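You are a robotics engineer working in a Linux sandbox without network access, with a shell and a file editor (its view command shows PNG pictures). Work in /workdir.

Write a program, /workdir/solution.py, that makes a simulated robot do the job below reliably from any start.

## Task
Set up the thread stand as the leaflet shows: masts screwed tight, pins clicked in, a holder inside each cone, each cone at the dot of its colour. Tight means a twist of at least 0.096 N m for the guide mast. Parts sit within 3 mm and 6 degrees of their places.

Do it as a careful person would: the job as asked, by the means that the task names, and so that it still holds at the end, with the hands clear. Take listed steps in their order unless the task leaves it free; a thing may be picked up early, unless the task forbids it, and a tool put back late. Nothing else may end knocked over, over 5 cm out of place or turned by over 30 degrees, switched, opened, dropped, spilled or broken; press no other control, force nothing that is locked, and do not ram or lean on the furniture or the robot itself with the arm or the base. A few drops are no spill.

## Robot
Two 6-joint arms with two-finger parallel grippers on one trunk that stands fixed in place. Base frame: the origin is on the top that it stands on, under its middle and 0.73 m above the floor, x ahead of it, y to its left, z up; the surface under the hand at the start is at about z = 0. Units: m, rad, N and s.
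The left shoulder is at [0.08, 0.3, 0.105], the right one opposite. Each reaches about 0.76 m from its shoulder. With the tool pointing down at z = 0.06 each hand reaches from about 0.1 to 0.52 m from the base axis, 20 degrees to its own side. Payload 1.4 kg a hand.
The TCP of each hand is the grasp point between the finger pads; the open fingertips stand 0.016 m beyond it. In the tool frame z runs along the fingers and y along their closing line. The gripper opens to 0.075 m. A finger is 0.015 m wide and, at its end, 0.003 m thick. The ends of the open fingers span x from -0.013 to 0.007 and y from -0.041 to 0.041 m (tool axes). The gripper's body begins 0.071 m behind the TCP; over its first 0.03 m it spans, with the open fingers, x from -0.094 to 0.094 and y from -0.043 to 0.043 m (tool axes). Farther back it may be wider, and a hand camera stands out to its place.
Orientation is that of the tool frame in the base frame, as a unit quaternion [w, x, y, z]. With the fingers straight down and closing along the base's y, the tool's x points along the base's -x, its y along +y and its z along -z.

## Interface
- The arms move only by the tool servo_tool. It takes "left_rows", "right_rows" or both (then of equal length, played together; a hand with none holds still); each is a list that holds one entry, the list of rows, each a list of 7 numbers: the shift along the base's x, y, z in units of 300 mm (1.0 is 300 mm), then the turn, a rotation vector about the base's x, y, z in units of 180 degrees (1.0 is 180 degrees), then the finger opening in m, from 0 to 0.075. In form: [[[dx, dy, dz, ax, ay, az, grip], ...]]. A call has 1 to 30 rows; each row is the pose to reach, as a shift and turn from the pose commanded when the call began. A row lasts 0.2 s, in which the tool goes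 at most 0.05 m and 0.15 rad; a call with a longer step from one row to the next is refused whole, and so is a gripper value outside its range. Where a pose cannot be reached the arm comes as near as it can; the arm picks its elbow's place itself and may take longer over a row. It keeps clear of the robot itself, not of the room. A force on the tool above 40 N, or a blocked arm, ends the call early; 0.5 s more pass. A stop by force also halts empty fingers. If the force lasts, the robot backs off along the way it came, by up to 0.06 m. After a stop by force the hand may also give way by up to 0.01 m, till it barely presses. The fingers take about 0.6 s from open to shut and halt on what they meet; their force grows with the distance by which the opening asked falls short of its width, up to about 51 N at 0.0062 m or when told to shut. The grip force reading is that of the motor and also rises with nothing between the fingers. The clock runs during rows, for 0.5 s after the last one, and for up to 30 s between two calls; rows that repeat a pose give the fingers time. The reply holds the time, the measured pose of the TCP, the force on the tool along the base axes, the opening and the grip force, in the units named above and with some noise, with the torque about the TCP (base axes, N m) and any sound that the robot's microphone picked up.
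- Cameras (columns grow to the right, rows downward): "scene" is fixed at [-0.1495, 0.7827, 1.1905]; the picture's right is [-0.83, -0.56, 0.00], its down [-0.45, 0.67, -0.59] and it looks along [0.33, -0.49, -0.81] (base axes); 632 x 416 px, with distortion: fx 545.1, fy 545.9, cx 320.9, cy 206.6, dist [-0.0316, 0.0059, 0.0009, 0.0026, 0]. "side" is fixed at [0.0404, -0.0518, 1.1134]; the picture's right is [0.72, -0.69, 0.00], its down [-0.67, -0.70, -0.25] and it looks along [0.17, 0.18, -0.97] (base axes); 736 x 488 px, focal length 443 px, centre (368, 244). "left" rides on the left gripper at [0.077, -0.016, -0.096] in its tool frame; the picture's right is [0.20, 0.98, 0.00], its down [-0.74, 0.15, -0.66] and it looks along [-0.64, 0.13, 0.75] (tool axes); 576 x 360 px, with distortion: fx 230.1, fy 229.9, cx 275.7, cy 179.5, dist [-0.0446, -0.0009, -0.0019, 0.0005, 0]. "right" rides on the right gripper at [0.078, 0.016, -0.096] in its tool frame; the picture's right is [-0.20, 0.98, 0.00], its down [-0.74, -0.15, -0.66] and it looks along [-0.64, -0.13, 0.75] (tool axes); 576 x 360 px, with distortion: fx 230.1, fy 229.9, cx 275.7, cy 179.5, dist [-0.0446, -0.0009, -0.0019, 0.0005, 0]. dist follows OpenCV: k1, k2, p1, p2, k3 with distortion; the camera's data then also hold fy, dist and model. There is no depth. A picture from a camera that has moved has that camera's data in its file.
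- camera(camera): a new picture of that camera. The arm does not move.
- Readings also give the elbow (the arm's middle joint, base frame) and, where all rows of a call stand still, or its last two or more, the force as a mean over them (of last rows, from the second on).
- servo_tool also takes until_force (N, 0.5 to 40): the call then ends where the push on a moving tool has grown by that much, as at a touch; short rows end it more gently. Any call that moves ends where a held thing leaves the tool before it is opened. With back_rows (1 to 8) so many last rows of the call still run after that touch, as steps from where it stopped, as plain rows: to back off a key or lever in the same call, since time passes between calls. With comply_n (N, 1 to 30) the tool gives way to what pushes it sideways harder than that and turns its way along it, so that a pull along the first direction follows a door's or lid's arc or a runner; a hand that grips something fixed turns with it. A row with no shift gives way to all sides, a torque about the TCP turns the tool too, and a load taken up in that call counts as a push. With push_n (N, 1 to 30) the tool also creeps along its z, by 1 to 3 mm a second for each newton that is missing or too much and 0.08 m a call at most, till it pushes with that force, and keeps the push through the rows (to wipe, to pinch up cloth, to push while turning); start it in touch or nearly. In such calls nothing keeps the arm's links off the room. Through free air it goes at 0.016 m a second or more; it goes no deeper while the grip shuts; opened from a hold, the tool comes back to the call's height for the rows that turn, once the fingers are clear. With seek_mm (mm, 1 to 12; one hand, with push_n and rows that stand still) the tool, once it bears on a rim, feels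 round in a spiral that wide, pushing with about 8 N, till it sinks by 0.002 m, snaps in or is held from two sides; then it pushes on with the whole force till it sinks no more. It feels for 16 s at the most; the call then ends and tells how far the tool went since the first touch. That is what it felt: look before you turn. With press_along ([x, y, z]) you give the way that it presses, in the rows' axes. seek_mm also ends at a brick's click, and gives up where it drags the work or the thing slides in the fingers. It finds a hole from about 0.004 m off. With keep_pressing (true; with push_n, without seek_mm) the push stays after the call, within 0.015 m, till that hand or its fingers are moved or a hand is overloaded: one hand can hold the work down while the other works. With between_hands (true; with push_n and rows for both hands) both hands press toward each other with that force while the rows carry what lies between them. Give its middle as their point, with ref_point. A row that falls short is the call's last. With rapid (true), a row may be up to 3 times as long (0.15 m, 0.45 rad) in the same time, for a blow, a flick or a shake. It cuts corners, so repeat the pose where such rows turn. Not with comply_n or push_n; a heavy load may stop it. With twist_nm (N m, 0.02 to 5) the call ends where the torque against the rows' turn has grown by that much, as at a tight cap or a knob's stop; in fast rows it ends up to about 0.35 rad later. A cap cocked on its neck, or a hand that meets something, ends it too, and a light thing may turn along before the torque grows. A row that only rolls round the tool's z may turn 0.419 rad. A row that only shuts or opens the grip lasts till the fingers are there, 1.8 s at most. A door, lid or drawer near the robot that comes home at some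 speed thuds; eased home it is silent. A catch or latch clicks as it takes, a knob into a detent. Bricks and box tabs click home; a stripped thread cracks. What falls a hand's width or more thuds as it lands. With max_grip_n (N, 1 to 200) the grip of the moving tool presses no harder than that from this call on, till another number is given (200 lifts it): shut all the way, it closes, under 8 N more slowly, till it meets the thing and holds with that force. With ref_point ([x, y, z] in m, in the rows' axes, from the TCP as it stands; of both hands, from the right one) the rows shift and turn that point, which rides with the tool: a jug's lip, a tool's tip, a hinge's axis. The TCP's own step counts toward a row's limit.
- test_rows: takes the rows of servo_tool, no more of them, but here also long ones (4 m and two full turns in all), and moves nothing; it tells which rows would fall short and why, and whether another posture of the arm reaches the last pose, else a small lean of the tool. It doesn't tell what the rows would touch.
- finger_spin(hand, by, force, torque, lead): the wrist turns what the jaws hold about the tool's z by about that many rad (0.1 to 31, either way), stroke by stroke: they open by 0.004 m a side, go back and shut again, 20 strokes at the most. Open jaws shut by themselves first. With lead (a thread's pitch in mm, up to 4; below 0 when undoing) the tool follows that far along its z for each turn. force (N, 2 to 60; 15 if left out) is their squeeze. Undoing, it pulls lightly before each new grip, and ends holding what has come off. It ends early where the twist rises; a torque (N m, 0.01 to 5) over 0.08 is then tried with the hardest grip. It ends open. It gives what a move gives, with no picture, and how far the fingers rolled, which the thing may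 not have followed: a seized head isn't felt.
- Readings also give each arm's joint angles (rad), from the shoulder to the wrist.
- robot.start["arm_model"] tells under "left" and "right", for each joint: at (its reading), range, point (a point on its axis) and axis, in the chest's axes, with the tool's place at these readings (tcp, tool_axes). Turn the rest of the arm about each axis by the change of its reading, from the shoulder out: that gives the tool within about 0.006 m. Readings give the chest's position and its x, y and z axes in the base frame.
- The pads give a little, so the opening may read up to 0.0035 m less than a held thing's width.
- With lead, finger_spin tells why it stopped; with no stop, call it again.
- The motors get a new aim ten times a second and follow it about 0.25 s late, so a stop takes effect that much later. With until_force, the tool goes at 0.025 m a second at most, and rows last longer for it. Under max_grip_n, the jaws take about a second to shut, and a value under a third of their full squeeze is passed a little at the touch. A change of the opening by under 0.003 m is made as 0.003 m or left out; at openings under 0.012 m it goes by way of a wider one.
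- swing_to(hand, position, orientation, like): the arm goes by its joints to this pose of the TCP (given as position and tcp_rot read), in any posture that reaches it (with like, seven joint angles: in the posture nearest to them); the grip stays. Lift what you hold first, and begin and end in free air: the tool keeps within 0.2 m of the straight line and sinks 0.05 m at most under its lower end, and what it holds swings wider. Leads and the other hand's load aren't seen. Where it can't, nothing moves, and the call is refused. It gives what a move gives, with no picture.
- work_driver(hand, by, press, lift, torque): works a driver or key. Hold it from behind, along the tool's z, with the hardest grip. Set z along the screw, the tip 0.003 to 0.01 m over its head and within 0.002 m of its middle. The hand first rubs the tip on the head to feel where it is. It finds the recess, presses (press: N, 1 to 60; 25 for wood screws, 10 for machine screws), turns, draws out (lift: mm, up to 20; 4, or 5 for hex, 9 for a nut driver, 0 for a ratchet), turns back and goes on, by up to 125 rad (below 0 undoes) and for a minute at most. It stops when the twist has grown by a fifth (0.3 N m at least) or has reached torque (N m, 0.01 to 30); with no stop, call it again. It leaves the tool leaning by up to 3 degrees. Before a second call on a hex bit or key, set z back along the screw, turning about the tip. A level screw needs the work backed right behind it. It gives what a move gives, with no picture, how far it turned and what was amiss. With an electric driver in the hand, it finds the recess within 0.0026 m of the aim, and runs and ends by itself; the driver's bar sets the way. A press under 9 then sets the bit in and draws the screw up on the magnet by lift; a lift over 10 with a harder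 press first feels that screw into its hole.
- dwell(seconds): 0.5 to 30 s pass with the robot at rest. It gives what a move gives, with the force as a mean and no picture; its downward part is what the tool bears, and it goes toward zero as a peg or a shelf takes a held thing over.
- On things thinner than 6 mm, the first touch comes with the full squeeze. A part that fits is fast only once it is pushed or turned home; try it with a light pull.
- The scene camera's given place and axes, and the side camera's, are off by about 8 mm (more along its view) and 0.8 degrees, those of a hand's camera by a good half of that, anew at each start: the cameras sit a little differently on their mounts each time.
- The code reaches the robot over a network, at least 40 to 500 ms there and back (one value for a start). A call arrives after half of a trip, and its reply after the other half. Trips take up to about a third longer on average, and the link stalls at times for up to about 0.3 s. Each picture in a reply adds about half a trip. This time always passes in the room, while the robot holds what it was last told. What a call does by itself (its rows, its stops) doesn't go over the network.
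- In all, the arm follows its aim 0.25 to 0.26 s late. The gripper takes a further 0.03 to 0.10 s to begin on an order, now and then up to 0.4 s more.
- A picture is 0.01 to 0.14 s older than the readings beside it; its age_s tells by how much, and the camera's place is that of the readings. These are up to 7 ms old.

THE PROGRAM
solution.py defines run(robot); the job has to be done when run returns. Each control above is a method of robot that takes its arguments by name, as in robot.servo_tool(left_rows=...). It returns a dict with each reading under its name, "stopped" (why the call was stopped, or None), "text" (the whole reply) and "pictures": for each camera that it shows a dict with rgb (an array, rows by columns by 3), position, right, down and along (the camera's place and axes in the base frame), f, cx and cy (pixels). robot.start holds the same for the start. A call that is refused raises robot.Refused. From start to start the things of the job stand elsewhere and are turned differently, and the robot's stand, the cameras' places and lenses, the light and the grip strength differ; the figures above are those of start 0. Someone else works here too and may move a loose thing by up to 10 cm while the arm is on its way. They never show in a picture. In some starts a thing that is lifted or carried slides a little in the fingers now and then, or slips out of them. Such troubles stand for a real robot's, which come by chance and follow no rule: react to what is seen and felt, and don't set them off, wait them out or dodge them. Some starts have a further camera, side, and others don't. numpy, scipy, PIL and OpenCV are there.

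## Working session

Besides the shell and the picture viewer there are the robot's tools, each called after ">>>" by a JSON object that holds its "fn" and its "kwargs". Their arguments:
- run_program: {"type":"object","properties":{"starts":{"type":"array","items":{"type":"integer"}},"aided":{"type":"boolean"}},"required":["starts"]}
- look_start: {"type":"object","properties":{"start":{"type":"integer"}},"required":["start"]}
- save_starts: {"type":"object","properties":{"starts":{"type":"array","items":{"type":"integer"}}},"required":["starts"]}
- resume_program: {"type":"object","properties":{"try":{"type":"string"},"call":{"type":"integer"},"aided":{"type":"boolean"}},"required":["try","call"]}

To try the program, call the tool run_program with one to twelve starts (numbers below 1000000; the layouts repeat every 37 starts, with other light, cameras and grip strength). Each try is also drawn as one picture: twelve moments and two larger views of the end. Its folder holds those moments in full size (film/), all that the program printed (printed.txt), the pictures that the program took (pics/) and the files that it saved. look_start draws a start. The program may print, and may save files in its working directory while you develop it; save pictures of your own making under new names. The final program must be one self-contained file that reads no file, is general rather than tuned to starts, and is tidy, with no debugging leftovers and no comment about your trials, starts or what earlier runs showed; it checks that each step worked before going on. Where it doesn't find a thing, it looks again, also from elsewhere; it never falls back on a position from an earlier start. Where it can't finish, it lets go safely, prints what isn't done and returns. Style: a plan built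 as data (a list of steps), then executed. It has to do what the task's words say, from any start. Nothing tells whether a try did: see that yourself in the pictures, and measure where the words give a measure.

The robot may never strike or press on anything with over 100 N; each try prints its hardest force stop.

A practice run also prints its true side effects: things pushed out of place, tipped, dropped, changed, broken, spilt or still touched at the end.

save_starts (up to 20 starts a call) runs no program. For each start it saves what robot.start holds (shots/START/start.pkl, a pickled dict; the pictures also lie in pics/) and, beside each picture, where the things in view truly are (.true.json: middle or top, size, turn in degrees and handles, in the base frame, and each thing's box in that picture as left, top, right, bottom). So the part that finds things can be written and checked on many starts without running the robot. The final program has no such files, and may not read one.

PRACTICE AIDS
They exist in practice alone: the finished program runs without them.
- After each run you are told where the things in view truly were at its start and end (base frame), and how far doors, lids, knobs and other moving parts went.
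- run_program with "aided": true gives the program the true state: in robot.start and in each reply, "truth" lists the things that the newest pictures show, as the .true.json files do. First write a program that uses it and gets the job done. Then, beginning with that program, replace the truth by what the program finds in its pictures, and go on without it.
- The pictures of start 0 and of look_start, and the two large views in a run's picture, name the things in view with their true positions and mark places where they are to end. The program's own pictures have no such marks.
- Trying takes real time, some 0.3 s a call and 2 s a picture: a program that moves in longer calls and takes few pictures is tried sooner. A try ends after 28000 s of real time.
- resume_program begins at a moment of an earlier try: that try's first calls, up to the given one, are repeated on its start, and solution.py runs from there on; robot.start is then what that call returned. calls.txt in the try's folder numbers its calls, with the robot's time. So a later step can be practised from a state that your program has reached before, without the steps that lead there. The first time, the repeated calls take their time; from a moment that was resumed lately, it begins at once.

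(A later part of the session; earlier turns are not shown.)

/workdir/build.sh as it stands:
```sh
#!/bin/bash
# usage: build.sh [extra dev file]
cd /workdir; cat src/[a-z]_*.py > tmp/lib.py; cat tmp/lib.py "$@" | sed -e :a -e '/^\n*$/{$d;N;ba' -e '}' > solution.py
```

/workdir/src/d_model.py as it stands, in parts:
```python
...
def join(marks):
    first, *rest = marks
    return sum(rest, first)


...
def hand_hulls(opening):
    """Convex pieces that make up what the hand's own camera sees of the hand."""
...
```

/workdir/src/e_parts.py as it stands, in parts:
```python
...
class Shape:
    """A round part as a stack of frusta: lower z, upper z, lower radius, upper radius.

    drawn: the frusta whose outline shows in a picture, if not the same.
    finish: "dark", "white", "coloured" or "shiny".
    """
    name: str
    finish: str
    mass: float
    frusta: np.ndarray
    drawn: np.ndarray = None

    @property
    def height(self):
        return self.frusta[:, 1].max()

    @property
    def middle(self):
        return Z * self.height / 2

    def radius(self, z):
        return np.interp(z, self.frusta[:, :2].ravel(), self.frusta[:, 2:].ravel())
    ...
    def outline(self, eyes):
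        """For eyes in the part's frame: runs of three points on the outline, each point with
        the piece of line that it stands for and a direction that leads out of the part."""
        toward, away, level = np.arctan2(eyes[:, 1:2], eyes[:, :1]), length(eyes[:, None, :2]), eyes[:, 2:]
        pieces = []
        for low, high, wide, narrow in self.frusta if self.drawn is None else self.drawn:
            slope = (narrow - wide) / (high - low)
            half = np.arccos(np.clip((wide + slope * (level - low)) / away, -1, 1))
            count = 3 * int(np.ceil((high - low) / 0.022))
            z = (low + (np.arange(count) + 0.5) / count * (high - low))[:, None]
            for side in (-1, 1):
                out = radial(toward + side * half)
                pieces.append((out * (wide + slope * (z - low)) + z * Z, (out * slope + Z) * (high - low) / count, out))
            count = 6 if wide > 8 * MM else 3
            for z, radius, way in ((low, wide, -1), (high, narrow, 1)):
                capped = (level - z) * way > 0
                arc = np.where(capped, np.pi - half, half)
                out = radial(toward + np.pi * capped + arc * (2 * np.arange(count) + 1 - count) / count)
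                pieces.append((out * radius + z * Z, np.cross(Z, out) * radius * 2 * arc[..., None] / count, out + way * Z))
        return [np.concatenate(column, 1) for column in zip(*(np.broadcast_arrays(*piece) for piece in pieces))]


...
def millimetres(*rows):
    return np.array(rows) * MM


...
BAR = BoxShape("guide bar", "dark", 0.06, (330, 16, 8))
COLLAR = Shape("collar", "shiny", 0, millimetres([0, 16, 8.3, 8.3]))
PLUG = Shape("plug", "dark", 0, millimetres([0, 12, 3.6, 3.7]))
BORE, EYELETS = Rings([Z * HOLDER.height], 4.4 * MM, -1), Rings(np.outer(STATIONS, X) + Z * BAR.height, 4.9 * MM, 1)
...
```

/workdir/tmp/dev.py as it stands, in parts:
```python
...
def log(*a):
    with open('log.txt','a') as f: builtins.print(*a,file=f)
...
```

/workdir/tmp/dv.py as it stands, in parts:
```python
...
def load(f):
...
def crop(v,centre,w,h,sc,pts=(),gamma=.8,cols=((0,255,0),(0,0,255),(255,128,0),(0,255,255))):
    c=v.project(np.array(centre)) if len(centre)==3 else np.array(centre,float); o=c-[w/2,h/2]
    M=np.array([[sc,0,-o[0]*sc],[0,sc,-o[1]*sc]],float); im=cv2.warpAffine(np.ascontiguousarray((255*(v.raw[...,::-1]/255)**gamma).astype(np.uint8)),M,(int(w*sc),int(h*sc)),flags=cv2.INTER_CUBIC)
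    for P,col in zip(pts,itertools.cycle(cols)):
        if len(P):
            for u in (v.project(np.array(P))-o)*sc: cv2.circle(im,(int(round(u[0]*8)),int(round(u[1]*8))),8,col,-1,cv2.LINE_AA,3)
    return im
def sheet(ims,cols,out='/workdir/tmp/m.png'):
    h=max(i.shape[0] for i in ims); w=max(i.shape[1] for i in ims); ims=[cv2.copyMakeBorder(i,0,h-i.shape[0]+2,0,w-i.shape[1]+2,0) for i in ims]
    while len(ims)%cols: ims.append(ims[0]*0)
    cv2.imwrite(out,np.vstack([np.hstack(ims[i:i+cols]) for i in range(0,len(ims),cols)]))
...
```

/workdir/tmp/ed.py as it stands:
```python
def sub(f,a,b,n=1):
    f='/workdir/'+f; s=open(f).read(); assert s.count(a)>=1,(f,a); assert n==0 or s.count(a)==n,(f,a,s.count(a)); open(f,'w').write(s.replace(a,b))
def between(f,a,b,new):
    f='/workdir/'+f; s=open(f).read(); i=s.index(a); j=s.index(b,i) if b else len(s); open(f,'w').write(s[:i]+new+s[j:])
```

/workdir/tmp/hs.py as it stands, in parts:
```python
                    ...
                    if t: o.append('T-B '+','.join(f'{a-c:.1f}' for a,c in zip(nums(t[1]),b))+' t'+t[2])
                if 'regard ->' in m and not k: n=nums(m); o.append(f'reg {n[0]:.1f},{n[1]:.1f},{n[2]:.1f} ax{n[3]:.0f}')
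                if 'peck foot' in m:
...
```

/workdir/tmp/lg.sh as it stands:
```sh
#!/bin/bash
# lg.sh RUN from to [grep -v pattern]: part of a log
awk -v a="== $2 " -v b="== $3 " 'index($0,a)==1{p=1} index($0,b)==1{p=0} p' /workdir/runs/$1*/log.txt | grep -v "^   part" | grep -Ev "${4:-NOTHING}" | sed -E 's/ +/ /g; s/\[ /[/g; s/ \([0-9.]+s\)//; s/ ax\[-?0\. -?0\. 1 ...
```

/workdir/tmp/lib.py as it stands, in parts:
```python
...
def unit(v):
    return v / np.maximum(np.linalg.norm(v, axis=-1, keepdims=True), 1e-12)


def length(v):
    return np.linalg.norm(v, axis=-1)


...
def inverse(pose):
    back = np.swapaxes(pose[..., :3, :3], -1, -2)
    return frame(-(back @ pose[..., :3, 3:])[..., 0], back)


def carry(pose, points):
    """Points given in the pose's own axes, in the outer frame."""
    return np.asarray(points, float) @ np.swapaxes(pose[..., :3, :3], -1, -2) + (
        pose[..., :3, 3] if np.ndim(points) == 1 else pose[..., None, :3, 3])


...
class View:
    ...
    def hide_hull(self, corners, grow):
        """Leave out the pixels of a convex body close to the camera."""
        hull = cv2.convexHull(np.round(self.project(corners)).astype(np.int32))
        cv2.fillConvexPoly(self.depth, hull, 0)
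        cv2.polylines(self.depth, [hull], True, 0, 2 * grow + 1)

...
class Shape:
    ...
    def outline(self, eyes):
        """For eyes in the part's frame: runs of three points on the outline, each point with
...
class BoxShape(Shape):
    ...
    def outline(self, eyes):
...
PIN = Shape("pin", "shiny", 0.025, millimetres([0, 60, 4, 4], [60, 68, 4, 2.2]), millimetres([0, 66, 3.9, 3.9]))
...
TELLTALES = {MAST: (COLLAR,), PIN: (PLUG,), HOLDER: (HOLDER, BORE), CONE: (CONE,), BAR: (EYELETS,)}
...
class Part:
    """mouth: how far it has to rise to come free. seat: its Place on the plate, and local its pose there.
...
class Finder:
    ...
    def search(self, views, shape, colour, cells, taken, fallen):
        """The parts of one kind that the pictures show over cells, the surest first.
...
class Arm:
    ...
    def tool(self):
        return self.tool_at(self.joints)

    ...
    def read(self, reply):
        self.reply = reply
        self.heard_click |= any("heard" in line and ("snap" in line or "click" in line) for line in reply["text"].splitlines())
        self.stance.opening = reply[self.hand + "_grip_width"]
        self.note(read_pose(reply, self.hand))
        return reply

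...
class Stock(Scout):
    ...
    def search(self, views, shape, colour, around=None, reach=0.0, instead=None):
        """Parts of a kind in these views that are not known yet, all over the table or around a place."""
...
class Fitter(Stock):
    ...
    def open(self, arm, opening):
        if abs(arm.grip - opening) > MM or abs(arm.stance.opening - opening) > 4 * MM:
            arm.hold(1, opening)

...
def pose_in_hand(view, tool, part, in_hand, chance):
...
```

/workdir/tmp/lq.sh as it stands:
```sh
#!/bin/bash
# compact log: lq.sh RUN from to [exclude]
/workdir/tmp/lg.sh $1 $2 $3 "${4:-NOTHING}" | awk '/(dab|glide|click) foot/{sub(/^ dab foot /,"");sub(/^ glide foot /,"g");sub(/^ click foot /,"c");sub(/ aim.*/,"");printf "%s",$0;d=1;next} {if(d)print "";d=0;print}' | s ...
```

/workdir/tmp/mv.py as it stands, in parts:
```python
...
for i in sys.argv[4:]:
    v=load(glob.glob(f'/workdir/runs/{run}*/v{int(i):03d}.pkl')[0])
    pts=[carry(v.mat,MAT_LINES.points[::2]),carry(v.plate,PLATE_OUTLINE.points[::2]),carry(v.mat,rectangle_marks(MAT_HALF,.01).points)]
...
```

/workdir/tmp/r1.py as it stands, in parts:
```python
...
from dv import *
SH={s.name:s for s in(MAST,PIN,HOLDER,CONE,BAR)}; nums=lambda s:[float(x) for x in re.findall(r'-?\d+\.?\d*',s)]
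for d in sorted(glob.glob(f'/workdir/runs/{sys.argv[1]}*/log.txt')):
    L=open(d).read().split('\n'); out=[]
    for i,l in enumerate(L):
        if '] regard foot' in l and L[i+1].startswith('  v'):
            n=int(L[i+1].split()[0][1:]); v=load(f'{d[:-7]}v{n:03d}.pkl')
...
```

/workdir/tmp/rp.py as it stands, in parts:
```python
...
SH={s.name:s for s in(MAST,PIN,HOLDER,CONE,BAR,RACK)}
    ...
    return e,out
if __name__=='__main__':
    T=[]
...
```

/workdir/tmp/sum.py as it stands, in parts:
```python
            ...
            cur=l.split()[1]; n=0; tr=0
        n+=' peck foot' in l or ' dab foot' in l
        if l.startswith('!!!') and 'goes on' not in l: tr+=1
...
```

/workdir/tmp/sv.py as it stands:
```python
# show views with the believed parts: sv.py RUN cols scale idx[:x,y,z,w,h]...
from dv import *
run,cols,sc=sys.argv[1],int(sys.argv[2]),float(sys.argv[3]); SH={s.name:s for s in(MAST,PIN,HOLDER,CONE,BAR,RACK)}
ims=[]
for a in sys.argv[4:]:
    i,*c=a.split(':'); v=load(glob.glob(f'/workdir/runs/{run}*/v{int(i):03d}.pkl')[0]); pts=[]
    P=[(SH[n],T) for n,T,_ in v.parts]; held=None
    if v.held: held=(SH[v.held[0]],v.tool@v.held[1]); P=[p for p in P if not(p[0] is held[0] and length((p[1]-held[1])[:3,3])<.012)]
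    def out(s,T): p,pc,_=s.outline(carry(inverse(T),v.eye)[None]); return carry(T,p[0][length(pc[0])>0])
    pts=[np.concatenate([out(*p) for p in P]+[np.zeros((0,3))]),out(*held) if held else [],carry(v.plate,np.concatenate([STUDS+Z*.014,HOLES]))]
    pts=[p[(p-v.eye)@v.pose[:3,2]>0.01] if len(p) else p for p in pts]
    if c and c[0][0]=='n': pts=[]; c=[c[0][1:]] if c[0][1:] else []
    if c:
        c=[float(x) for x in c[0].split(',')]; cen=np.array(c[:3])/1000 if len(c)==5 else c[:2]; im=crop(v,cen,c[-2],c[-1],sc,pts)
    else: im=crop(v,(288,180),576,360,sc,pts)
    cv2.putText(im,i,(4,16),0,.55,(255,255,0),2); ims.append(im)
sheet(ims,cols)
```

```bash
cd /workdir/tmp; cat > rg.py <<'E'
# show regard results: rg.py RUN:idx ...   (red: before, green: after as logged / refit)
from rp import *
ims=[]
for a in sys.argv[1:]:
    run,i=a.split(':'); v=load(glob.glob(f'/workdir/runs/{run}*/v{int(i):03d}.pkl')[0]); sh=SH[v.held[0]]; H=v.held[1]
    v.depth[3:-3,3:-3]=9
    for hull in hand_hulls(v.opening): v.hide_hull(carry(v.tool,hull),4)
    new=pose_in_hand(v,v.tool,Part(sh,None,v.held[2]),H,np.random.default_rng(0)); print(a,H[:3,3]*1000,new[:3,3]*1000,new[:3,2]*100)
    def out(s,T): p,pc,_=s.outline(carry(inverse(T),v.eye)[None]); return carry(T,p[0][length(pc[0])>0])
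    pts=[np.concatenate([out(s,v.tool@T) for s in TELLTALES[sh]]) for T in(new,H)]
    w=50 if sh is PIN else 80; im=crop(v,carry(v.tool@H,Z*.008),w,w,320/w,pts); cv2.putText(im,a[-6:],(4,16),0,.55,(255,255,0),2); ims.append(im)
sheet(ims,5)
E
python3 rg.py 035_start86:40 035_start86:41 035_start86:42 035_start86:54 035_start82:53 035_start82:54 035_start100:58 035_start100:76 035_start89:26 035_start89:27; grep -n "class Handling" -A42 ../src/h_grasp.py
```

```text
035_start86:40 [31.1  0.  42.4] [30.6  0.7 42.9] [-63.9  -1.  -76.9]
035_start86:41 [30.4  0.7 43.2] [30.1  0.4 43.4] [-63.4  -0.3 -77.4]
035_start86:42 [29.2  0.4 42.3] [32.8  0.2 39.4] [-64.3   0.  -76.6]
035_start86:54 [ 4.6  0.  51.1] [ 4.9  0.2 51.1] [-13.9  -0.2 -99. ]
035_start82:53 [23.5 -0.  44.9] [23.3 -0.3 45. ] [-53.    0.4 -84.8]
035_start82:54 [23.9 -0.3 45.8] [23.  -0.4 46.3] [-52.6   0.5 -85.1]
035_start100:58 [37.3 -0.  29.4] [37.1 -0.7 29.6] [-81.9   1.2 -57.4]
035_start100:76 [35.8  0.  32.8] [36.1 -0.2 32.4] [-81.1   0.3 -58.5]
035_start89:26 [34.9  0.  84. ] [33.   1.4 84.8] [-42.2  -1.5 -90.7]
035_start89:27 [32.9  1.4 84.7] [29.1 -0.5 86.3] [-38.4   0.3 -92.3]
7:class Handling:
8-    """How a kind of part is held.
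9-
10-    Its grips are the tool's poses in the part's frame: the pads' middle at a level and an offset
11-    along x, drawn back by shallow, and the tool leant from the part's axis about its closing line.
12-    The part may be spun about its axis in any of them. capture: from how far off it finds its seat.
13-    play: how far it commonly lies off in the fingers: across and along itself, and pivoted between the pads.
14-    """
15-
16-    def __init__(self, levels, leans, opening, squeeze, capture, play, retreat, shallows=(0,), offsets=(0,), spins=24):
17-        level, lean, shallow, offset = (lattice(levels, leans, shallows, offsets) * [MM, np.pi / 180, MM, MM]).T
18-        self.grips = grip_pose(level, lean, offset) @ frame(-np.outer(shallow, Z))
19-        self.costs = 60 * shallow + 3 * abs(offset) + 8 * abs(level - level[0]) + (lean < -0.1) * (1.2 if len(offsets) == 1 and capture < 1.5 else 0.1)
20-        self.spins = turn(2, np.arange(spins) * 2 * np.pi / spins)
21-        self.opening, self.squeeze, self.capture, self.retreat = opening * MM, squeeze, capture * MM, np.array(retreat) * MM
22-        self.play = np.array([play[0], 0.4, play[1], play[2], 12]) * MM
23-
24-    def way_out(self, grips):
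25-        """The hand's move out of each grip: its retreat, or straight back if it comes from the part's side."""
26-        return frame(np.where(grips[..., 2, 2:3] > -0.5, -Z * max(length(self.retreat), 0.038), self.retreat))
27-
28-
29-def grip_pose(level, lean, offset=0.0):
30-    return frame(np.multiply.outer(level, Z) + np.multiply.outer(offset, X)) @ turn(1, np.pi - lean) @ frame(-PAD)
31-
32-
33-def leans(*upright):
34-    """Leans for a standing part, and those for a lying one."""
35-    return [*upright, *(way * lean for lean in (66, 78, 92, 106, 120, 134) for way in (1, -1))]
36-
37-
38-HANDLING = {
39-    MAST: Handling([90, 72], leans(0, 10, 18, 26, 34, 42, 50, 58), 38, 200, 1.15, (1.2, 0.3, 20), [-28, 0, -12], (0, 7, 11)),
40-    PIN: Handling([50], leans(0, 8, 16, 24, 32, 40, 47, 54, 60), 30, 200, 1.1, (1.2, 0.3, 20), [0, 0, -38], (0, 10, 14)),
41-    HOLDER: Handling([17, 20], leans(0, 10, 20, 30, 38, 45, 58, -10, -20, -30, -55), 44, 200, 2.0, (1.0, 1.0, 25), [0, 0, -32], (0, 4, 7)),
42-    CONE: Handling([60, 48], leans(0, 10, 18, 26, 34, 42, 50, 58, -15, -30, -42, -54), 60, 35, 3.0, (1.0, 1.0, 20), [0, 0, -48], (0, 8)),
43-    BAR: Handling([4], range(-40, 41, 8), 40, 200, 1.0, (0.7, 1.2, 25), [0, 0, -28], (5,), (0, 34, -34, 66, -66), 2),
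44-}
45-
46-
47-def fits_round(hand, shape, grips, opening):
48-    """Whether the open hand is clear of the part itself in each grip."""
49-    spheres = hand_spheres(hand, opening)
```

View /workdir/tmp/m.png

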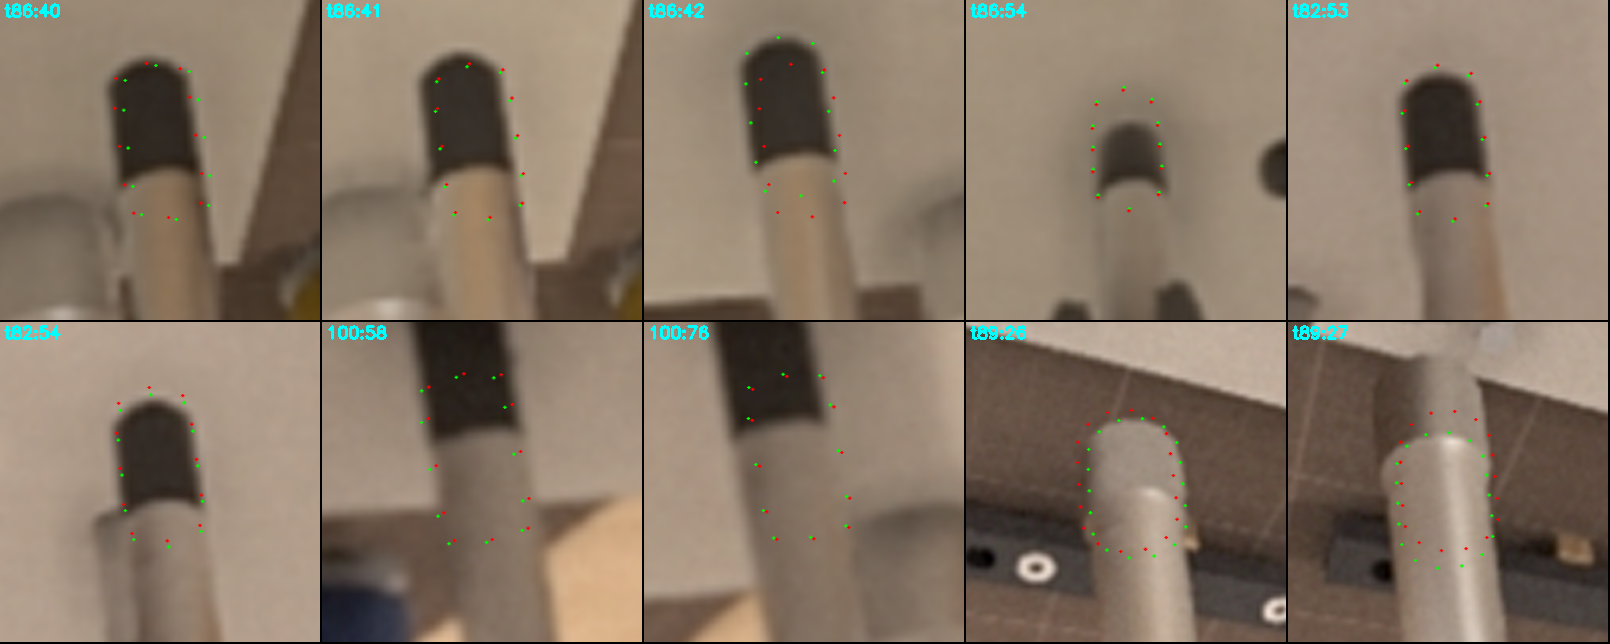

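```bash
cd /workdir/tmp; ls -d ../runs/03[2-5]*| tr '\n' ' '; cat > rb.py <<'E'
# benchmark of pose_in_hand: rb.py kind  (truth = where the part went in)
from rp import *
import os
nums=lambda s:np.array([float(x) for x in re.findall(r'-?\d+\.?\d*',s)])
def cases(kind):
    f=f'/tmp/rb_{kind}.pkl'; out=[]
    for d in sorted(glob.glob('/workdir/runs/03[2-9]*')+glob.glob('/workdir/runs/0[4-9]*')):
        if not os.path.exists(d+'/log.txt'): continue
        L=open(d+'/log.txt').read().split('\n')
        for i,l in enumerate(L):
            if '] regard' not in l: continue
            vi=int(re.search(r'v(\d+)',[m for m in L[i+1:i+4] if re.match(r'  v\d',m)][0])[1]); reg=off=None; n=0
            for m in L[i+1:i+90]:
                if 'regard ->' in m and reg is None: reg=nums(m)[:3]
                n+=' dab foot' in m or ' peck foot' in m
                if '] regard' in m or '!!!' in m or m.startswith('=='): break
                if 'put -> off' in m: off=nums(m)[:3]; break
            if off is None or not n: continue
            v=load(f'{d}/v{vi:03d}.pkl')
            if not v.held or v.held[0]!=kind: continue
            v.depth[3:-3,3:-3]=9
            for hull in hand_hulls(v.opening): v.hide_hull(carry(v.tool,hull),4)
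            out.append((d.split('/')[-1]+f':{vi}',v,reg/1000,off/1000,n))
    return out
def bench(C,fn,show=0):
    E=[]; ims=[]
    for name,v,reg,off,n in C:
        sh=SH[v.held[0]]; H=fn(v,v.tool,Part(sh,None,v.held[2]),v.held[1],np.random.default_rng(0))
        e=v.tool[:3,:3]@(H[:3,3]-reg)+off*[1,1,0]; y=unit(v.tool[:3,1]*[1,1,0]); x=np.cross(y,-Z); E.append([e@x,e@y*(1 if v.hand=='left' else -1),e[2],n]); ims.append((name,v,H))
    E=np.array(E)*[1000,1000,1000,1]; r=length(E[:,:2])
    print(len(E),'median',np.median(E[:,:3],0),'mad',1.48*np.median(abs(E[:,:3]-np.median(E[:,:3],0)),0),'r50/80/95',np.round(np.percentile(r,[50,80,95]),2),'>2:',(r>2).sum())
    if show:
        S=[]
        for k in np.argsort(-r)[:show]:
            name,v,H=ims[k]; sh=SH[v.held[0]]
            def out(s,T): p,pc,_=s.outline(carry(inverse(T),v.eye)[None]); return carry(T,p[0][length(pc[0])>0])
            w=50 if sh is PIN else 80; im=crop(v,carry(v.tool@H,Z*.008),w,w,300/w,[np.concatenate([out(s,v.tool@H) for s in TELLTALES[sh]])])
            cv2.putText(im,name.replace('_start','/')+f' {E[k,0]:.1f} {E[k,1]:.1f} n{E[k,3]:.0f}',(4,16),0,.55,(255,255,0),2); S.append(im)
        sheet(S,5)
    return E
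if __name__=='__main__':
    for kind in sys.argv[1:]:
        C=cases(kind); print(kind); bench(C,lambda v,t,p,h,c:h); bench(C,pose_in_hand,10)
E
OMP_NUM_THREADS=1 python3 rb.py mast pin
```

```text
../runs/032_start38 ../runs/032_start40 ../runs/032_start42 ../runs/032_start45 ../runs/032_start50 ../runs/032_start57 ../runs/032_start62 ../runs/032_start73 ../runs/033_start50 ../runs/034_start50 ../runs/035_start100 ../runs/035_start104 ../runs/035_start74 ../runs/035_start76 ../runs/035_start82 ../runs/035_start83 ../runs/035_start86 ../runs/035_start89 mast
26 median [ 2.7  0.7 -0. ] mad [2.5 1.1 0.1] r50/80/95 [3.2 4.7 8.3] >2: 20
26 median [ 1.5  0.  -0. ] mad [1.6 0.6 0. ] r50/80/95 [1.8 3.3 4.8] >2: 11
pin
63 median [-0.1 -0.1  0. ] mad [1.7 0.8 0.1] r50/80/95 [1.6 2.8 4.4] >2: 22
63 median [-0.4 -0.1 -0. ] mad [1.1 0.8 0. ] r50/80/95 [1.1 2.1 2.7] >2: 14
```

```bash
cd /workdir/tmp; cat > p_.py <<'E'
from ed import *
sub('src/e_parts.py','''    finish: "dark", "white", "coloured" or "shiny".
    """''','''    finish: "dark", "white", "coloured" or "shiny". sleeve: a rod rises from it and hides the far side of its top.
    """''')
sub('src/e_parts.py','''    drawn: np.ndarray = None

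''','''    drawn: np.ndarray = None
    sleeve: bool = False

''')
sub('src/e_parts.py','''                capped = (level - z) * way > 0
''','''                sleeved = self.sleeve and way > 0
                capped = ((level - z) * way > 0) & (not sleeved)
''')
sub('src/e_parts.py','''                pieces.append((out * radius + z * Z, np.cross(Z, out) * radius * 2 * arc[..., None] / count, out + way * Z))''',
'''                along = np.cross(Z, out) * radius * 2 * arc[..., None] / count
                pieces.append((out * radius + z * Z, along, out * (not sleeved) + way * Z))''')
sub('src/e_parts.py','millimetres([0, 16, 8.3, 8.3]))','millimetres([0, 16, 8.3, 8.3]), sleeve=True)')
sub('src/e_parts.py','millimetres([0, 12, 3.6, 3.7]))','millimetres([0, 12, 3.6, 3.7]), sleeve=True)')
E
python3 p_.py; cd ..; ./build.sh tmp/dev.py; cd tmp; OMP_NUM_THREADS=1 python3 rb.py pin; cp m.png m1.png;  OMP_NUM_THREADS=1 python3 rb.py mast; python3 -c "
import cv2,numpy as np
cv2.imwrite('m.png',np.vstack([cv2.imread('m1.png'),cv2.imread('m.png')]))"
```

```text
pin
63 median [-0.1 -0.1  0. ] mad [1.7 0.8 0.1] r50/80/95 [1.6 2.8 4.4] >2: 22
63 median [-0.  -0.2 -0. ] mad [0.8 0.8 0. ] r50/80/95 [0.9 2.  2.7] >2: 12
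mast
26 median [ 2.7  0.7 -0. ] mad [2.5 1.1 0.1] r50/80/95 [3.2 4.7 8.3] >2: 20
26 median [ 1.3  0.1 -0. ] mad [1.6 0.8 0. ] r50/80/95 [1.8 3.2 5.2] >2: 11
```

View /workdir/tmp/m.png

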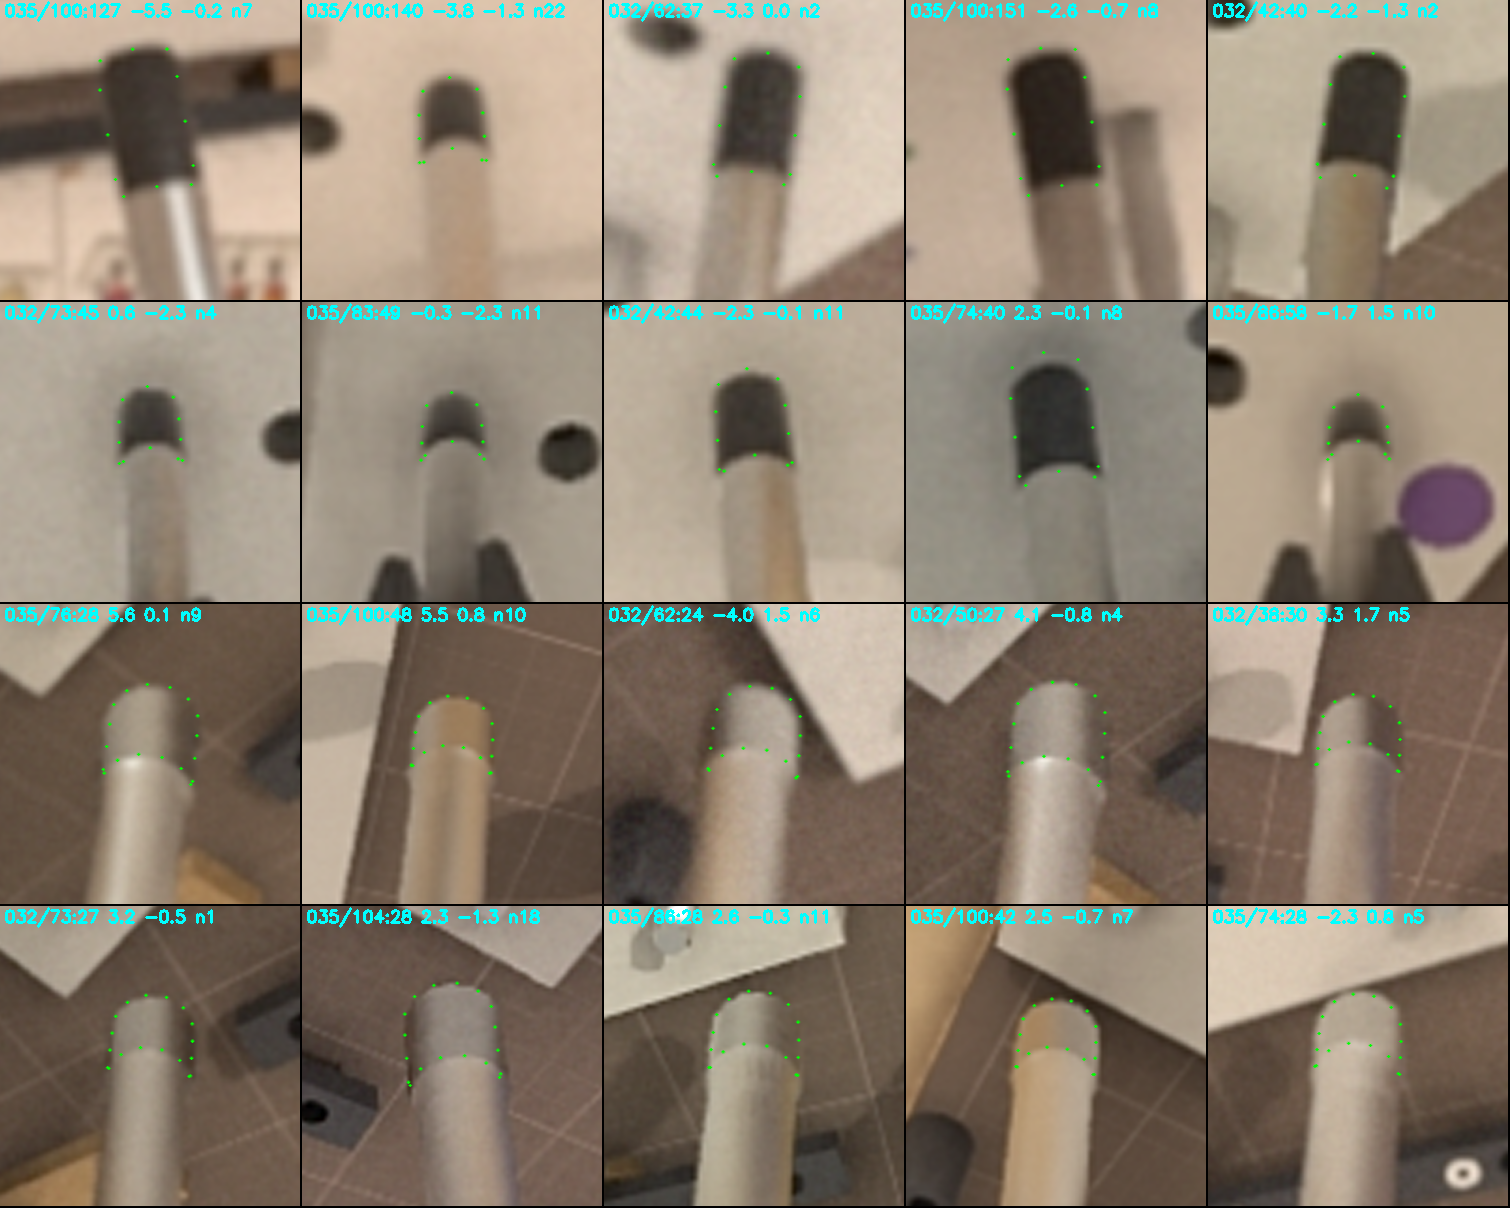

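```bash
cd /workdir/tmp; cat > a_.py <<'E'
import re,glob,numpy as np,sys
np.set_printoptions(precision=1,suppress=True,linewidth=200)
nums=lambda s:np.array([float(x) for x in re.findall(r'-?\d+\.?\d*',s)])
R=[]
for d in sorted(glob.glob('/workdir/runs/035*/log.txt')):
    L=open(d).read().split('\n'); cur=None
    for l in L:
        if l.startswith('== '): step=int(l.split()[1]) if l.split()[1]!='end' else 99
        if 'first_leg' in l: leg=l.split()[2][0]+l.split()[4]
        if '] regard' in l: cur=[]; R.append((d.split('/')[-2][9:],step,leg,cur))
        if ' dab foot' in l: n=nums(l); cur.append(n[:3]-n[3:6])
A=[]
for s,step,leg,c in R:
    if len(c)>=3:
        c=np.array(c); A.append((c[1]-c[0],c[0],c[1]))
        if len(c)>12: print(s,step,leg,'sd xy',c[3:,:2].std(0),'z',' '.join(f'{z:.0f}' for z in c[:,2]))
A=np.array(A); print('first',A[:,1].mean(0),A[:,1].std(0),'second',A[:,2].mean(0),A[:,2].std(0),'diff sd',A[:,0].std(0),np.percentile(abs(A[:,0]),[50,80,95],axis=0))
E
python3 a_.py; ./lg.sh 035_start86 3 4 | grep "dab foot" | sed -n 4,22p
```

```text
100 3 r54 sd xy [0.7 1.1] z -3 -6 -1 2 1 1 1 1 2 0 1 6 6 5 -7 2 1 1 1 1 7 2 0 6 -10 12 1
100 3 r54 sd xy [0.7 1. ] z 2 -2 4 3 4 3 3 4 4 5 5 12 -8 4 3 4 4 4 4 3 4 4 9 5 7 -6
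100 6 r16 sd xy [0.6 0.7] z -0 2 1 4 4 5 4 5 4 4 4 4 5 5 4 4 5 4 4 4 4 2
104 1 r34 sd xy [0.5 0.3] z -4 -0 2 1 2 2 2 1 3 2 2 2 2 2 2 2 2 -0
104 3 r0 sd xy [0.5 0.7] z 0 -3 2 2 2 2 2 0 4 2 2 2 -0
104 18 r-24 sd xy [0.3 0.3] z -2 -1 3 2 2 2 2 2 2 2 2 2 2 2 2 2 2 2 2 2 2 2 2 2 2 2
104 18 r-24 sd xy [0.4 0.3] z -1 -1 3 2 2 2 2 2 2 2 2 2 3 2 2 2 3 2 1 2 2 2 2 2 2 3
104 18 r-24 sd xy [0.4 0.3] z -1 0 4 3 3 3 3 3 3 3 3 3 3 3 4 3 2 4 3 3 3 2 4 3 4 3
104 18 r-24 sd xy [0.3 0.4] z -0 -2 -2 3 2 2 3 3 2 2 2 2 2 2 2 2 2 2 2 2 2 2 2 1 3 4 3
104 18 r-24 sd xy [0.3 0.6] z -0 -0 6 3 3 3 3 3 3 3 3 3 4 3 3 3 3 3 3 3 4 3 3 3 3 3
74 15 l10 sd xy [1.5 1.7] z -1 -0 0 0 4 4 3 3 4 3 3 3 4
82 6 r32 sd xy [0.5 0.7] z -6 -7 0 -0 -1 2 -2 -2 -0 0 1 -2 -1 -2 1 3 -3 4 -5 0 -0 -1 -1 0 -0 -1
86 3 r40 sd xy [0.3 0.7] z -4 -2 -3 0 0 0 2 -1 0 2 -1 0 2 3 2 -2 5 0 1 2 1 0 -4 2 -0 -1 1
86 3 r40 sd xy [0.4 0.7] z -1 -3 -3 -0 1 1 2 -0 0 4 -1 -1 -1 3 -2 3 0 -1 2 2 4 -5 0 1 1 2 -1
86 5 r8 sd xy [0.7 0.6] z 0 -2 3 2 2 2 2 0 7 3 2 2 2 0
86 6 r8 sd xy [0.4 0.5] z 0 0 4 4 4 4 4 4 4 4 4 4 4 4 4 4 4 4 4 4 4 0
89 2 r26 sd xy [0.7 0.5] z 1 1 1 5 4 4 5 4 4 4 4 4 5 4 4 5 4 4 4 4 4 4 -1
89 4 r16 sd xy [1. 1.] z -1 2 -0 4 5 3 4 4 3 4 4 4 3 4 4 2
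first [ 0.2 -0.1 -1.2] [1.1 1.5 2.6] second [ 0.2 -0.2 -1.3] [1.1 1.5 2.5] diff sd [0.7 0.8 1.7] [[0.4 0.5 0.7]
 [0.8 0.9 2.1]
 [1.5 1.5 3.3]]
 dab foot [-11.4 136.1 0.1] aim [-13.1 136.7 -0.3] F [2.4, 9.3, 4.3]
 dab foot [-12.1 136.8 -0.2] aim [-14.1 136.4 -0.3] F [2.3, 8.0, 4.1]
 dab foot [-12.5 135.8 -0.1] aim [-14.2 135.8 -0.5] F [2.2, 9.0, 3.9]
 dab foot [-10.3 136.6 1. ] aim [-11.8 136.4 -0.5] F [2.6, 6.3, 2.0]
 dab foot [-14.1 135.6 -0. ] aim [-15.2 135.5 0.7] F [2.0, 5.2, 1.6]
 dab foot [-11.7 133.9 -0.3] aim [-13.1 134.7 -0.4] F [1.1, 8.5, 3.5]
 dab foot [-11. 137.1 1.7] aim [-12.1 135.5 -0.6] F [1.3, 7.0, 2.0]
 dab foot [-10.6 135. -0. ] aim [-11.9 134.6 1.4] F [2.9, 6.6, 1.5]
 dab foot [-12.1 132.9 -0.1] aim [-14.2 134.4 -0.3] F [2.1, 8.5, 3.6]
 dab foot [-13.1 135.5 1.4] aim [-14.5 135. -0.4] F [1.5, 4.3, 2.4]
 dab foot [-13.7 136.9 4.6] aim [-15.1 137.3 1.1] F [1.8, 4.9, 2.0]
 dab foot [-8.9 136.3 6.6] aim [-10.6 136.1 4.3] F [2.1, 4.5, 3.2]
 dab foot [-14.4 133.9 4.7] aim [-15.2 134. 6.2] F [2.4, 6.2, 2.4]
 dab foot [-11.5 137. 4.5] aim [-13.2 136.1 -0.5] F [1.2, 3.9, 2.5]
 dab foot [-12.5 135.6 4.6] aim [-13.6 135.5 4.1] F [2.2, 4.2, 1.8]
 dab foot [-10.6 135.4 5.4] aim [-12.5 135.5 4.3] F [1.8, 6.3, 2.9]
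 dab foot [-13.2 136.4 7.2] aim [-14.7 136.2 5.1] F [2.1, 4.6, 2.0]
 dab foot [-11.8 136.3 7.5] aim [-13. 135.9 6.8] F [2.6, 7.7, 2.6]
 dab foot [-10.2 136.6 7.5] aim [-11.3 136.5 7.1] F [2.4, 6.5, 1.8]
```

```bash
cd /workdir/tmp; ./lq.sh 035_start104 18 19 'watch ->|settle|\] regard|\] put' | cut -c1-260 | head -70; ./lq.sh 035_start82 18 19 'watch ->|settle|\] regard|\] put' | cut -c1-260
```

```text
== 18 put the guide bar on the masts (1 of 1) call 808 t1631 real 2449 cpu 95 mem 299
 first_leg -> right lean -24 at [-2. 0. 8.6] skew 0.00 to [338.5 -99. 162. ] goal
 [808 t1631] inspect guide bar[416.6 -93.1 16.9] s0.83
 v151 r t1646 [280 -154 215] plate 31/31 mat 235/235 
 v152 r t1648 [368 -101 329] plate 0/5 mat 197/203 
 refind -> True guide bar[416.1 -93.6 16.8] s0.83
 inspect -> 2 guide bar[416.1 -93.6 16.8] s1.00
 first_leg -> right lean -24 at [-2. 0. 8.6] skew 0.00 to [338.7 -98.9 162. ] goal
 [814 t1648] pick right guide bar[416.1 -93.6 16.8] s1.00
 v153 r t1653 [431 -77 183] plate 13/66 mat 57/57 
 v154 r t1655 [431 -68 158] plate 11/55 mat 46/46 
 close -> w 15.2 of 16.0
 pick -> foot[-3.7 0. 10.9] ax[91. 0. 41.4] w15.2
 place_for -> wanted
 v155 r t1663 [354 -75 332] plate 96/100 mat 181/181 
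 truth: held believed [40.6 -5.1 171.8] bar[42. -5. 171.]t1
 regard -> foot[-3.7 0.1 11. ] ax[90.6 1.6 42.3] w15.2
[41. -4.6 152.1][41.6 -0.5 154.6][42.5 1.1 150.6][42. -0.5 150.9][41.7 0.3 151.4][41.7 -1.9 150.9][42.9 -0.1 150.8][41. 1. 150.9][40.3 -0.5 150.7][43.2 -1.5 150.9][42.2 2. 151.2][43.9 1.4 151. ][40.8 2.3 150.6][41.9 -1.1 150.9][42.6 -2.9 150.7][44.1 0.1 150.6]
!!! put the guide bar on the masts (1 of 1): the guide bar does not find its seat
 place_for -> wanted
 v156 r t1749 [354 -73 328] plate 84/88 mat 182/183 
 truth: held believed [39.7 -2.6 167.1] bar[40. -2. 167.]t1
 regard -> foot[-3.6 0.1 11. ] ax[90.6 1.2 42.4] w15.2
[40.1 -4.2 152.6][41.8 0.2 154.2][43. 0.4 150.4][41.2 -0.3 150.4][43.3 -1.2 150.5][42.2 0.5 150.5][41.7 -1.2 150.3][41.4 1.6 150.5][43.1 2.6 150.6][42.2 -0.9 150.7][40.8 0.6 150.3][41.8 -2.5 150.4][40.6 -1.8 150.7][42.3 2.2 150.5][43.3 -0.2 150.4][43.4 -2.3 15
!!! put the guide bar on the masts (1 of 1): the guide bar does not find its seat
 place_for -> wanted
 v157 r t1835 [356 -73 327] plate 46/52 mat 181/182 
 truth: held believed [40.5 -2.7 166.3] bar[42. -2. 166.]t1
 regard -> foot[-3.5 0.1 11. ] ax[90.5 1.1 42.6] w15.2
[40.6 -4.1 152.9][41.8 0.1 155.3][42.3 0. 150.8][42.1 -0.5 150.6][41.3 0.8 150.7][41.9 1.2 150.5][40.9 -1.5 150.5][43.3 -1.3 150.2][43.3 1.3 150.3][41.8 -2.6 150.4][40.9 -0.4 150.6][42.7 2.9 150.4][40.8 2.6 150.5][43. -0.5 150.1][40.4 1. 150.4][42.6 -1.3 150.3
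!!! put the guide bar on the masts (1 of 1): the guide bar does not find its seat
 place_for -> OTHER [416.6 -93.1 16.9]
 v158 r t1924 [429 -71 170] plate 13/52 mat 58/62 
 truth: held believed [114.6 -5.1 8.8] bar[115. -4. 8.]t1
 regard -> foot[-3.5 0.1 11.1] ax[90.4 1.1 42.8] w15.2
g[114.9 -5.2 0.6]g[117.4 -4.4 -0.4]g[117.6 -4.3 -9.1]g[117.6 -4.2 -9.9]
 put -> off [-2.3 -3.7 0.3] 0.3] [-0.8 0.4 0.9]
 [919 t1930] release off [-2.3 -3.7 0.3]
 first_leg -> right lean 24 at [64. 0. 8.6] skew 0.00 to [338.7 -98.9 162. ] goal
 [922 t1933] inspect guide bar[414.3 -96.8 27. ] s1.00
 v159 r t1940 [365 -219 233] plate 59/95 mat 123/125 
 v160 r t1947 [332 -29 272] plate 87/104 mat 165/167 
 refind -> False guide bar[414.3 -96.8 27. ] s0.00
 v161 r t1956 [463 -305 227] plate 14/101 mat 84/89 
 refind -> False guide bar[414.3 -96.8 27. ] s0.00
 v162 r t1960 [354 -196 347] plate 113/140 mat 109/112 
 refind -> False guide bar[414.3 -96.8 27. ] s0.00
 [932 t1960] lose guide bar[414.3 -96.8 27. ] s0.00
 inspect -> 0 guide bar[414.3 -96.8 27. ] s0.00
!!! put the guide bar on the masts (1 of 1): the guide bar is no longer where it was
 v163 r t1965 [246 -144 220] plate 66/70 mat 266/294 
 v164 r t1971 [430 -353 229] plate 22/82 mat 112/116 
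 v165 r t1974 [461 -126 259] plate 16/70 mat 166/168 
 [938 t1974] add guide bar[414.8 -95.1 17.5] s0.87
 [938 t1974] inspect guide bar[414.8 -95.1 17.5] s0.87
 v166 r t1982 [246 -82 212] plate 73/85 mat 239/250 
 v167 r t1985 [283 -224 237] plate 81/93 mat 191/203 
 refind -> True guide bar[416. -94.9 16.1] s0.87
 inspect -> 2 guide bar[416. -94.9 16.1] s1.00
 first_leg -> right lean -24 at [-2. 0. 8.6] skew 0.00 to [338.8 -98.5 162. ] goal
 [942 t1985] inspect guide bar[416. -94.9 16.1] s1.00
 v168 r t1988 [284 -104 233] plate 77/82 mat 281/306 
 v169 r t1991 [381 -111 275] plate 0/0 mat 163/165 
 refind -> True guide bar[415.5 -95.9 16.7] s1.00
 inspect -> 2 guide bar[415.5 -95.9 16.7] s1.00
 first_leg -> right lean -24 at [-2. 0. 8.6] skew 0.00 to [338.8 -98.4 162. ] goal
 [946 t1991] pick right guide bar[415.5 -95.9 16.7] s1.00
 v170 r t1994 [432 -79 176] plate 12/66 mat 56/56 
 v171 r t1996 [429 -70 157] plate 10/54 mat 45/46 
 close -> w 15.2 of 16.0
== 18 put the guide bar on the masts (1 of 1) call 738 t1639 real 2664 cpu 73 mem 280
 first_leg -> right lean 40 at [-69.2 0. 7.8] skew 0.00 to [214.1 257.5 162. ] goal
 [738 t1639] inspect guide bar[410.2 191.6 16.2] s0.88
 v117 r t1649 [225 156 212] plate 12/12 mat 267/272 
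 v118 r t1657 [383 -4 240] plate 52/52 mat 220/225 
 refind -> True guide bar[409. 192. 17.1] s0.88
 inspect -> 2 guide bar[409. 192. 17.1] s1.00
 first_leg -> right lean 40 at [-69.2 0. 7.8] skew 0.00 to [214. 257.5 162. ] goal
 [744 t1657] pick right guide bar[409. 192. 17.1] s1.00
 v119 r t1663 [392 -17 75] plate 48/165 mat 140/173 
 v120 r t1665 [394 0 54] plate 37/155 mat 126/157 
 close -> w 15.5 of 16.0
 pick -> foot[-54.3 0. 53.5] ax[-76.9 -0. 63.9] w15.5
 place_for -> wanted
 v121 r t1675 [208 66 215] plate 45/46 mat 69/70 
 truth: held believed [42.9 -3.7 157.9] bar[41. -2. 158.]t1
 regard -> foot[-55. -0. 52.8] ax[77.9 0. -62.7] w15.5
[38.2 -3.7 152.5][43.5 0. 151.4][41. 0.7 153.1][42.7 -0. 144.7]g[43. -0.6 137.1]g[43.2 -1.6 136.1]g[42.7 -1.6 135. ]
 v122 r t1694 [206 66 194] plate 47/51 mat 73/73 
 truth: held believed [43.1 -3.3 139.3] bar[42. -1. 139.]t0
 regard -> foot[-54.7 0.4 52.5] ax[78.1 -0.7 -62.5] w15.5
!!! put the guide bar on the masts (1 of 1): the guide bar is not down on both pegs
 place_for -> wanted
 v123 r t1697 [206 65 228] plate 41/42 mat 52/52 
 truth: held believed [43. -2.4 172.7] bar[42. -1. 172.]t1
 regard -> foot[-54.6 0.5 53. ] ax[77.7 -0.8 -63. ] w15.5
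[39.5 -3.2 151.9][40.9 -0.1 152.3][42.6 0.3 152.1][42.8 -0. 147.9]g[43.2 -0.1 137.9]g[43. -0.7 137. ]g[42.8 -1.5 135. ]
 v124 r t1715 [205 65 193] plate 50/53 mat 69/70 
 truth: held believed [43. -2.9 139.5] bar[42. -1. 139.]t1
 regard -> foot[-54.4 0.6 52.8] ax[77.8 -1.2 -62.8] w15.5
 put -> off [-1.3 2.6 0.6] 0.6] [0.7 -0.4 0.5]
 [777 t1715] release off [-1.3 2.6 0.6]
 v125 r t1719 [207 50 210] plate 47/49 mat 84/84 
```

```bash
cd /workdir/tmp; python3 sv.py 035_start104 2 1.5 155 157; ./lg.sh 035_start104 18 19 | grep "dab foot" | sed -n 1,8p; ./lg.sh 035_start76 18 19 | grep -E "dab foot|glide|regard ->|leg|put ->"; grep -h -A30 "^== 18" ../runs/035_start{86,83,74,100}/log.txt | grep -E "regard ->|put ->|first_leg" | cut -c1-120
```

```text
 dab foot [41. -4.6 152.1] aim [42. -0. 154.] F [5.2, 0.1, 3.0]
 dab foot [41.6 -0.5 154.6] aim [43. 3.9 155.9] F [4.8, -0.4, 2.5]
 dab foot [42.5 1.1 150.6] aim [43.2 3.9 148. ] F [5.0, 0.4, 2.9]
 dab foot [42. -0.5 150.9] aim [43. 3.3 148.6] F [5.5, -0.8, 3.1]
 dab foot [41.7 0.3 151.4] aim [42.5 3.9 148.9] F [4.2, 0.0, 3.3]
 dab foot [41.7 -1.9 150.9] aim [43. 2.1 149.4] F [5.4, 0.0, 2.2]
 dab foot [42.9 -0.1 150.8] aim [44.3 3.4 149. ] F [4.3, -0.1, 3.4]
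 dab foot [41. 1. 150.9] aim [42.3 5. 148.8] F [3.7, 0.3, 3.7]
 first_leg -> left lean 24 at [2. -0. 8.6] skew 0.00 to [331.1 95.1 162. ] goal
 first_leg -> left lean 24 at [2. -0. 8.6] skew 0.00 to [331.5 95.1 162. ] goal
 regard -> foot[-1.9 0.3 12.2] ax[91.2 0.1 -41. ] w15.2
 dab foot [44.2 -0.4 151.4] aim [42. -0. 154.] F [5.5, -3.8, 2.8]
 dab foot [41.6 -0.5 153.5] aim [39.8 0.4 156.6] F [4.6, -3.8, 3.1]
 dab foot [41.7 0.1 147.7] aim [40. 0.7 149.4] F [5.0, -2.3, 4.9]
 glide foot [42. -0. 140.8] aim [40.2 0.7 143.7] F [4.8, -0.9, 3.0]
 glide foot [42.7 0. 137.2] aim [40.5 0.5 139.7] F [5.3, -2.6, 3.5]
 glide foot [42.6 0.4 134.2] aim [40.9 0.4 131. ] F [3.8, -3.3, 5.7]
 regard -> foot[-2.2 0.4 12.2] ax[91.4 0.1 -40.7] w15.2
 put -> off [0.8 -0.6 -0.6] -0.6] [0. -0.3 0.3]
    first_leg -> left lean 24 at [ 2.  -0.   8.6] skew 0.00 to [323.3  31.7 162. ] goal (0.0s)
    first_leg -> left lean 24 at [ 2.  -0.   8.6] skew 0.00 to [323.5  31.7 162. ] goal (0.0s)
    regard -> foot[-0.9 -0.1 15.5] ax[ 91.6   0.1 -40.1] w15.4 (0.2s)
    first_leg -> left lean 16 at [ 1.4 -0.   8.8] skew 0.00 to [243.6  68.6 162. ] goal (0.0s)
    first_leg -> left lean 16 at [ 1.4 -0.   8.8] skew 0.00 to [244.   68.6 162. ] goal (0.0s)
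    regard -> foot[-2.7  0.1 12.5] ax[ 95.9   0.8 -28.4] w15.2 (0.2s)
    first_leg -> right lean 24 at [-2.   0.   8.6] skew 0.00 to [296.8  52.7 162. ] goal (0.0s)
    first_leg -> right lean 24 at [-2.   0.   8.6] skew 0.00 to [297.   52.8 162. ] goal (0.0s)
    regard -> foot[-3.3 -0.3 11.7] ax[-91.7   1.   39.9] w15.5 (0.2s)
    first_leg -> left lean 16 at [-32.6   0.    8.8] skew 0.00 to [203.7 113.2 162. ] goal (0.0s)
    first_leg -> left lean 16 at [-32.6   0.    8.8] skew 0.00 to [203.7 112.9 162. ] goal (0.0s)
    regard -> foot[28.3  0.1  4.7] ax[-96.1  -0.1  27.7] w15.1 (0.2s)
```

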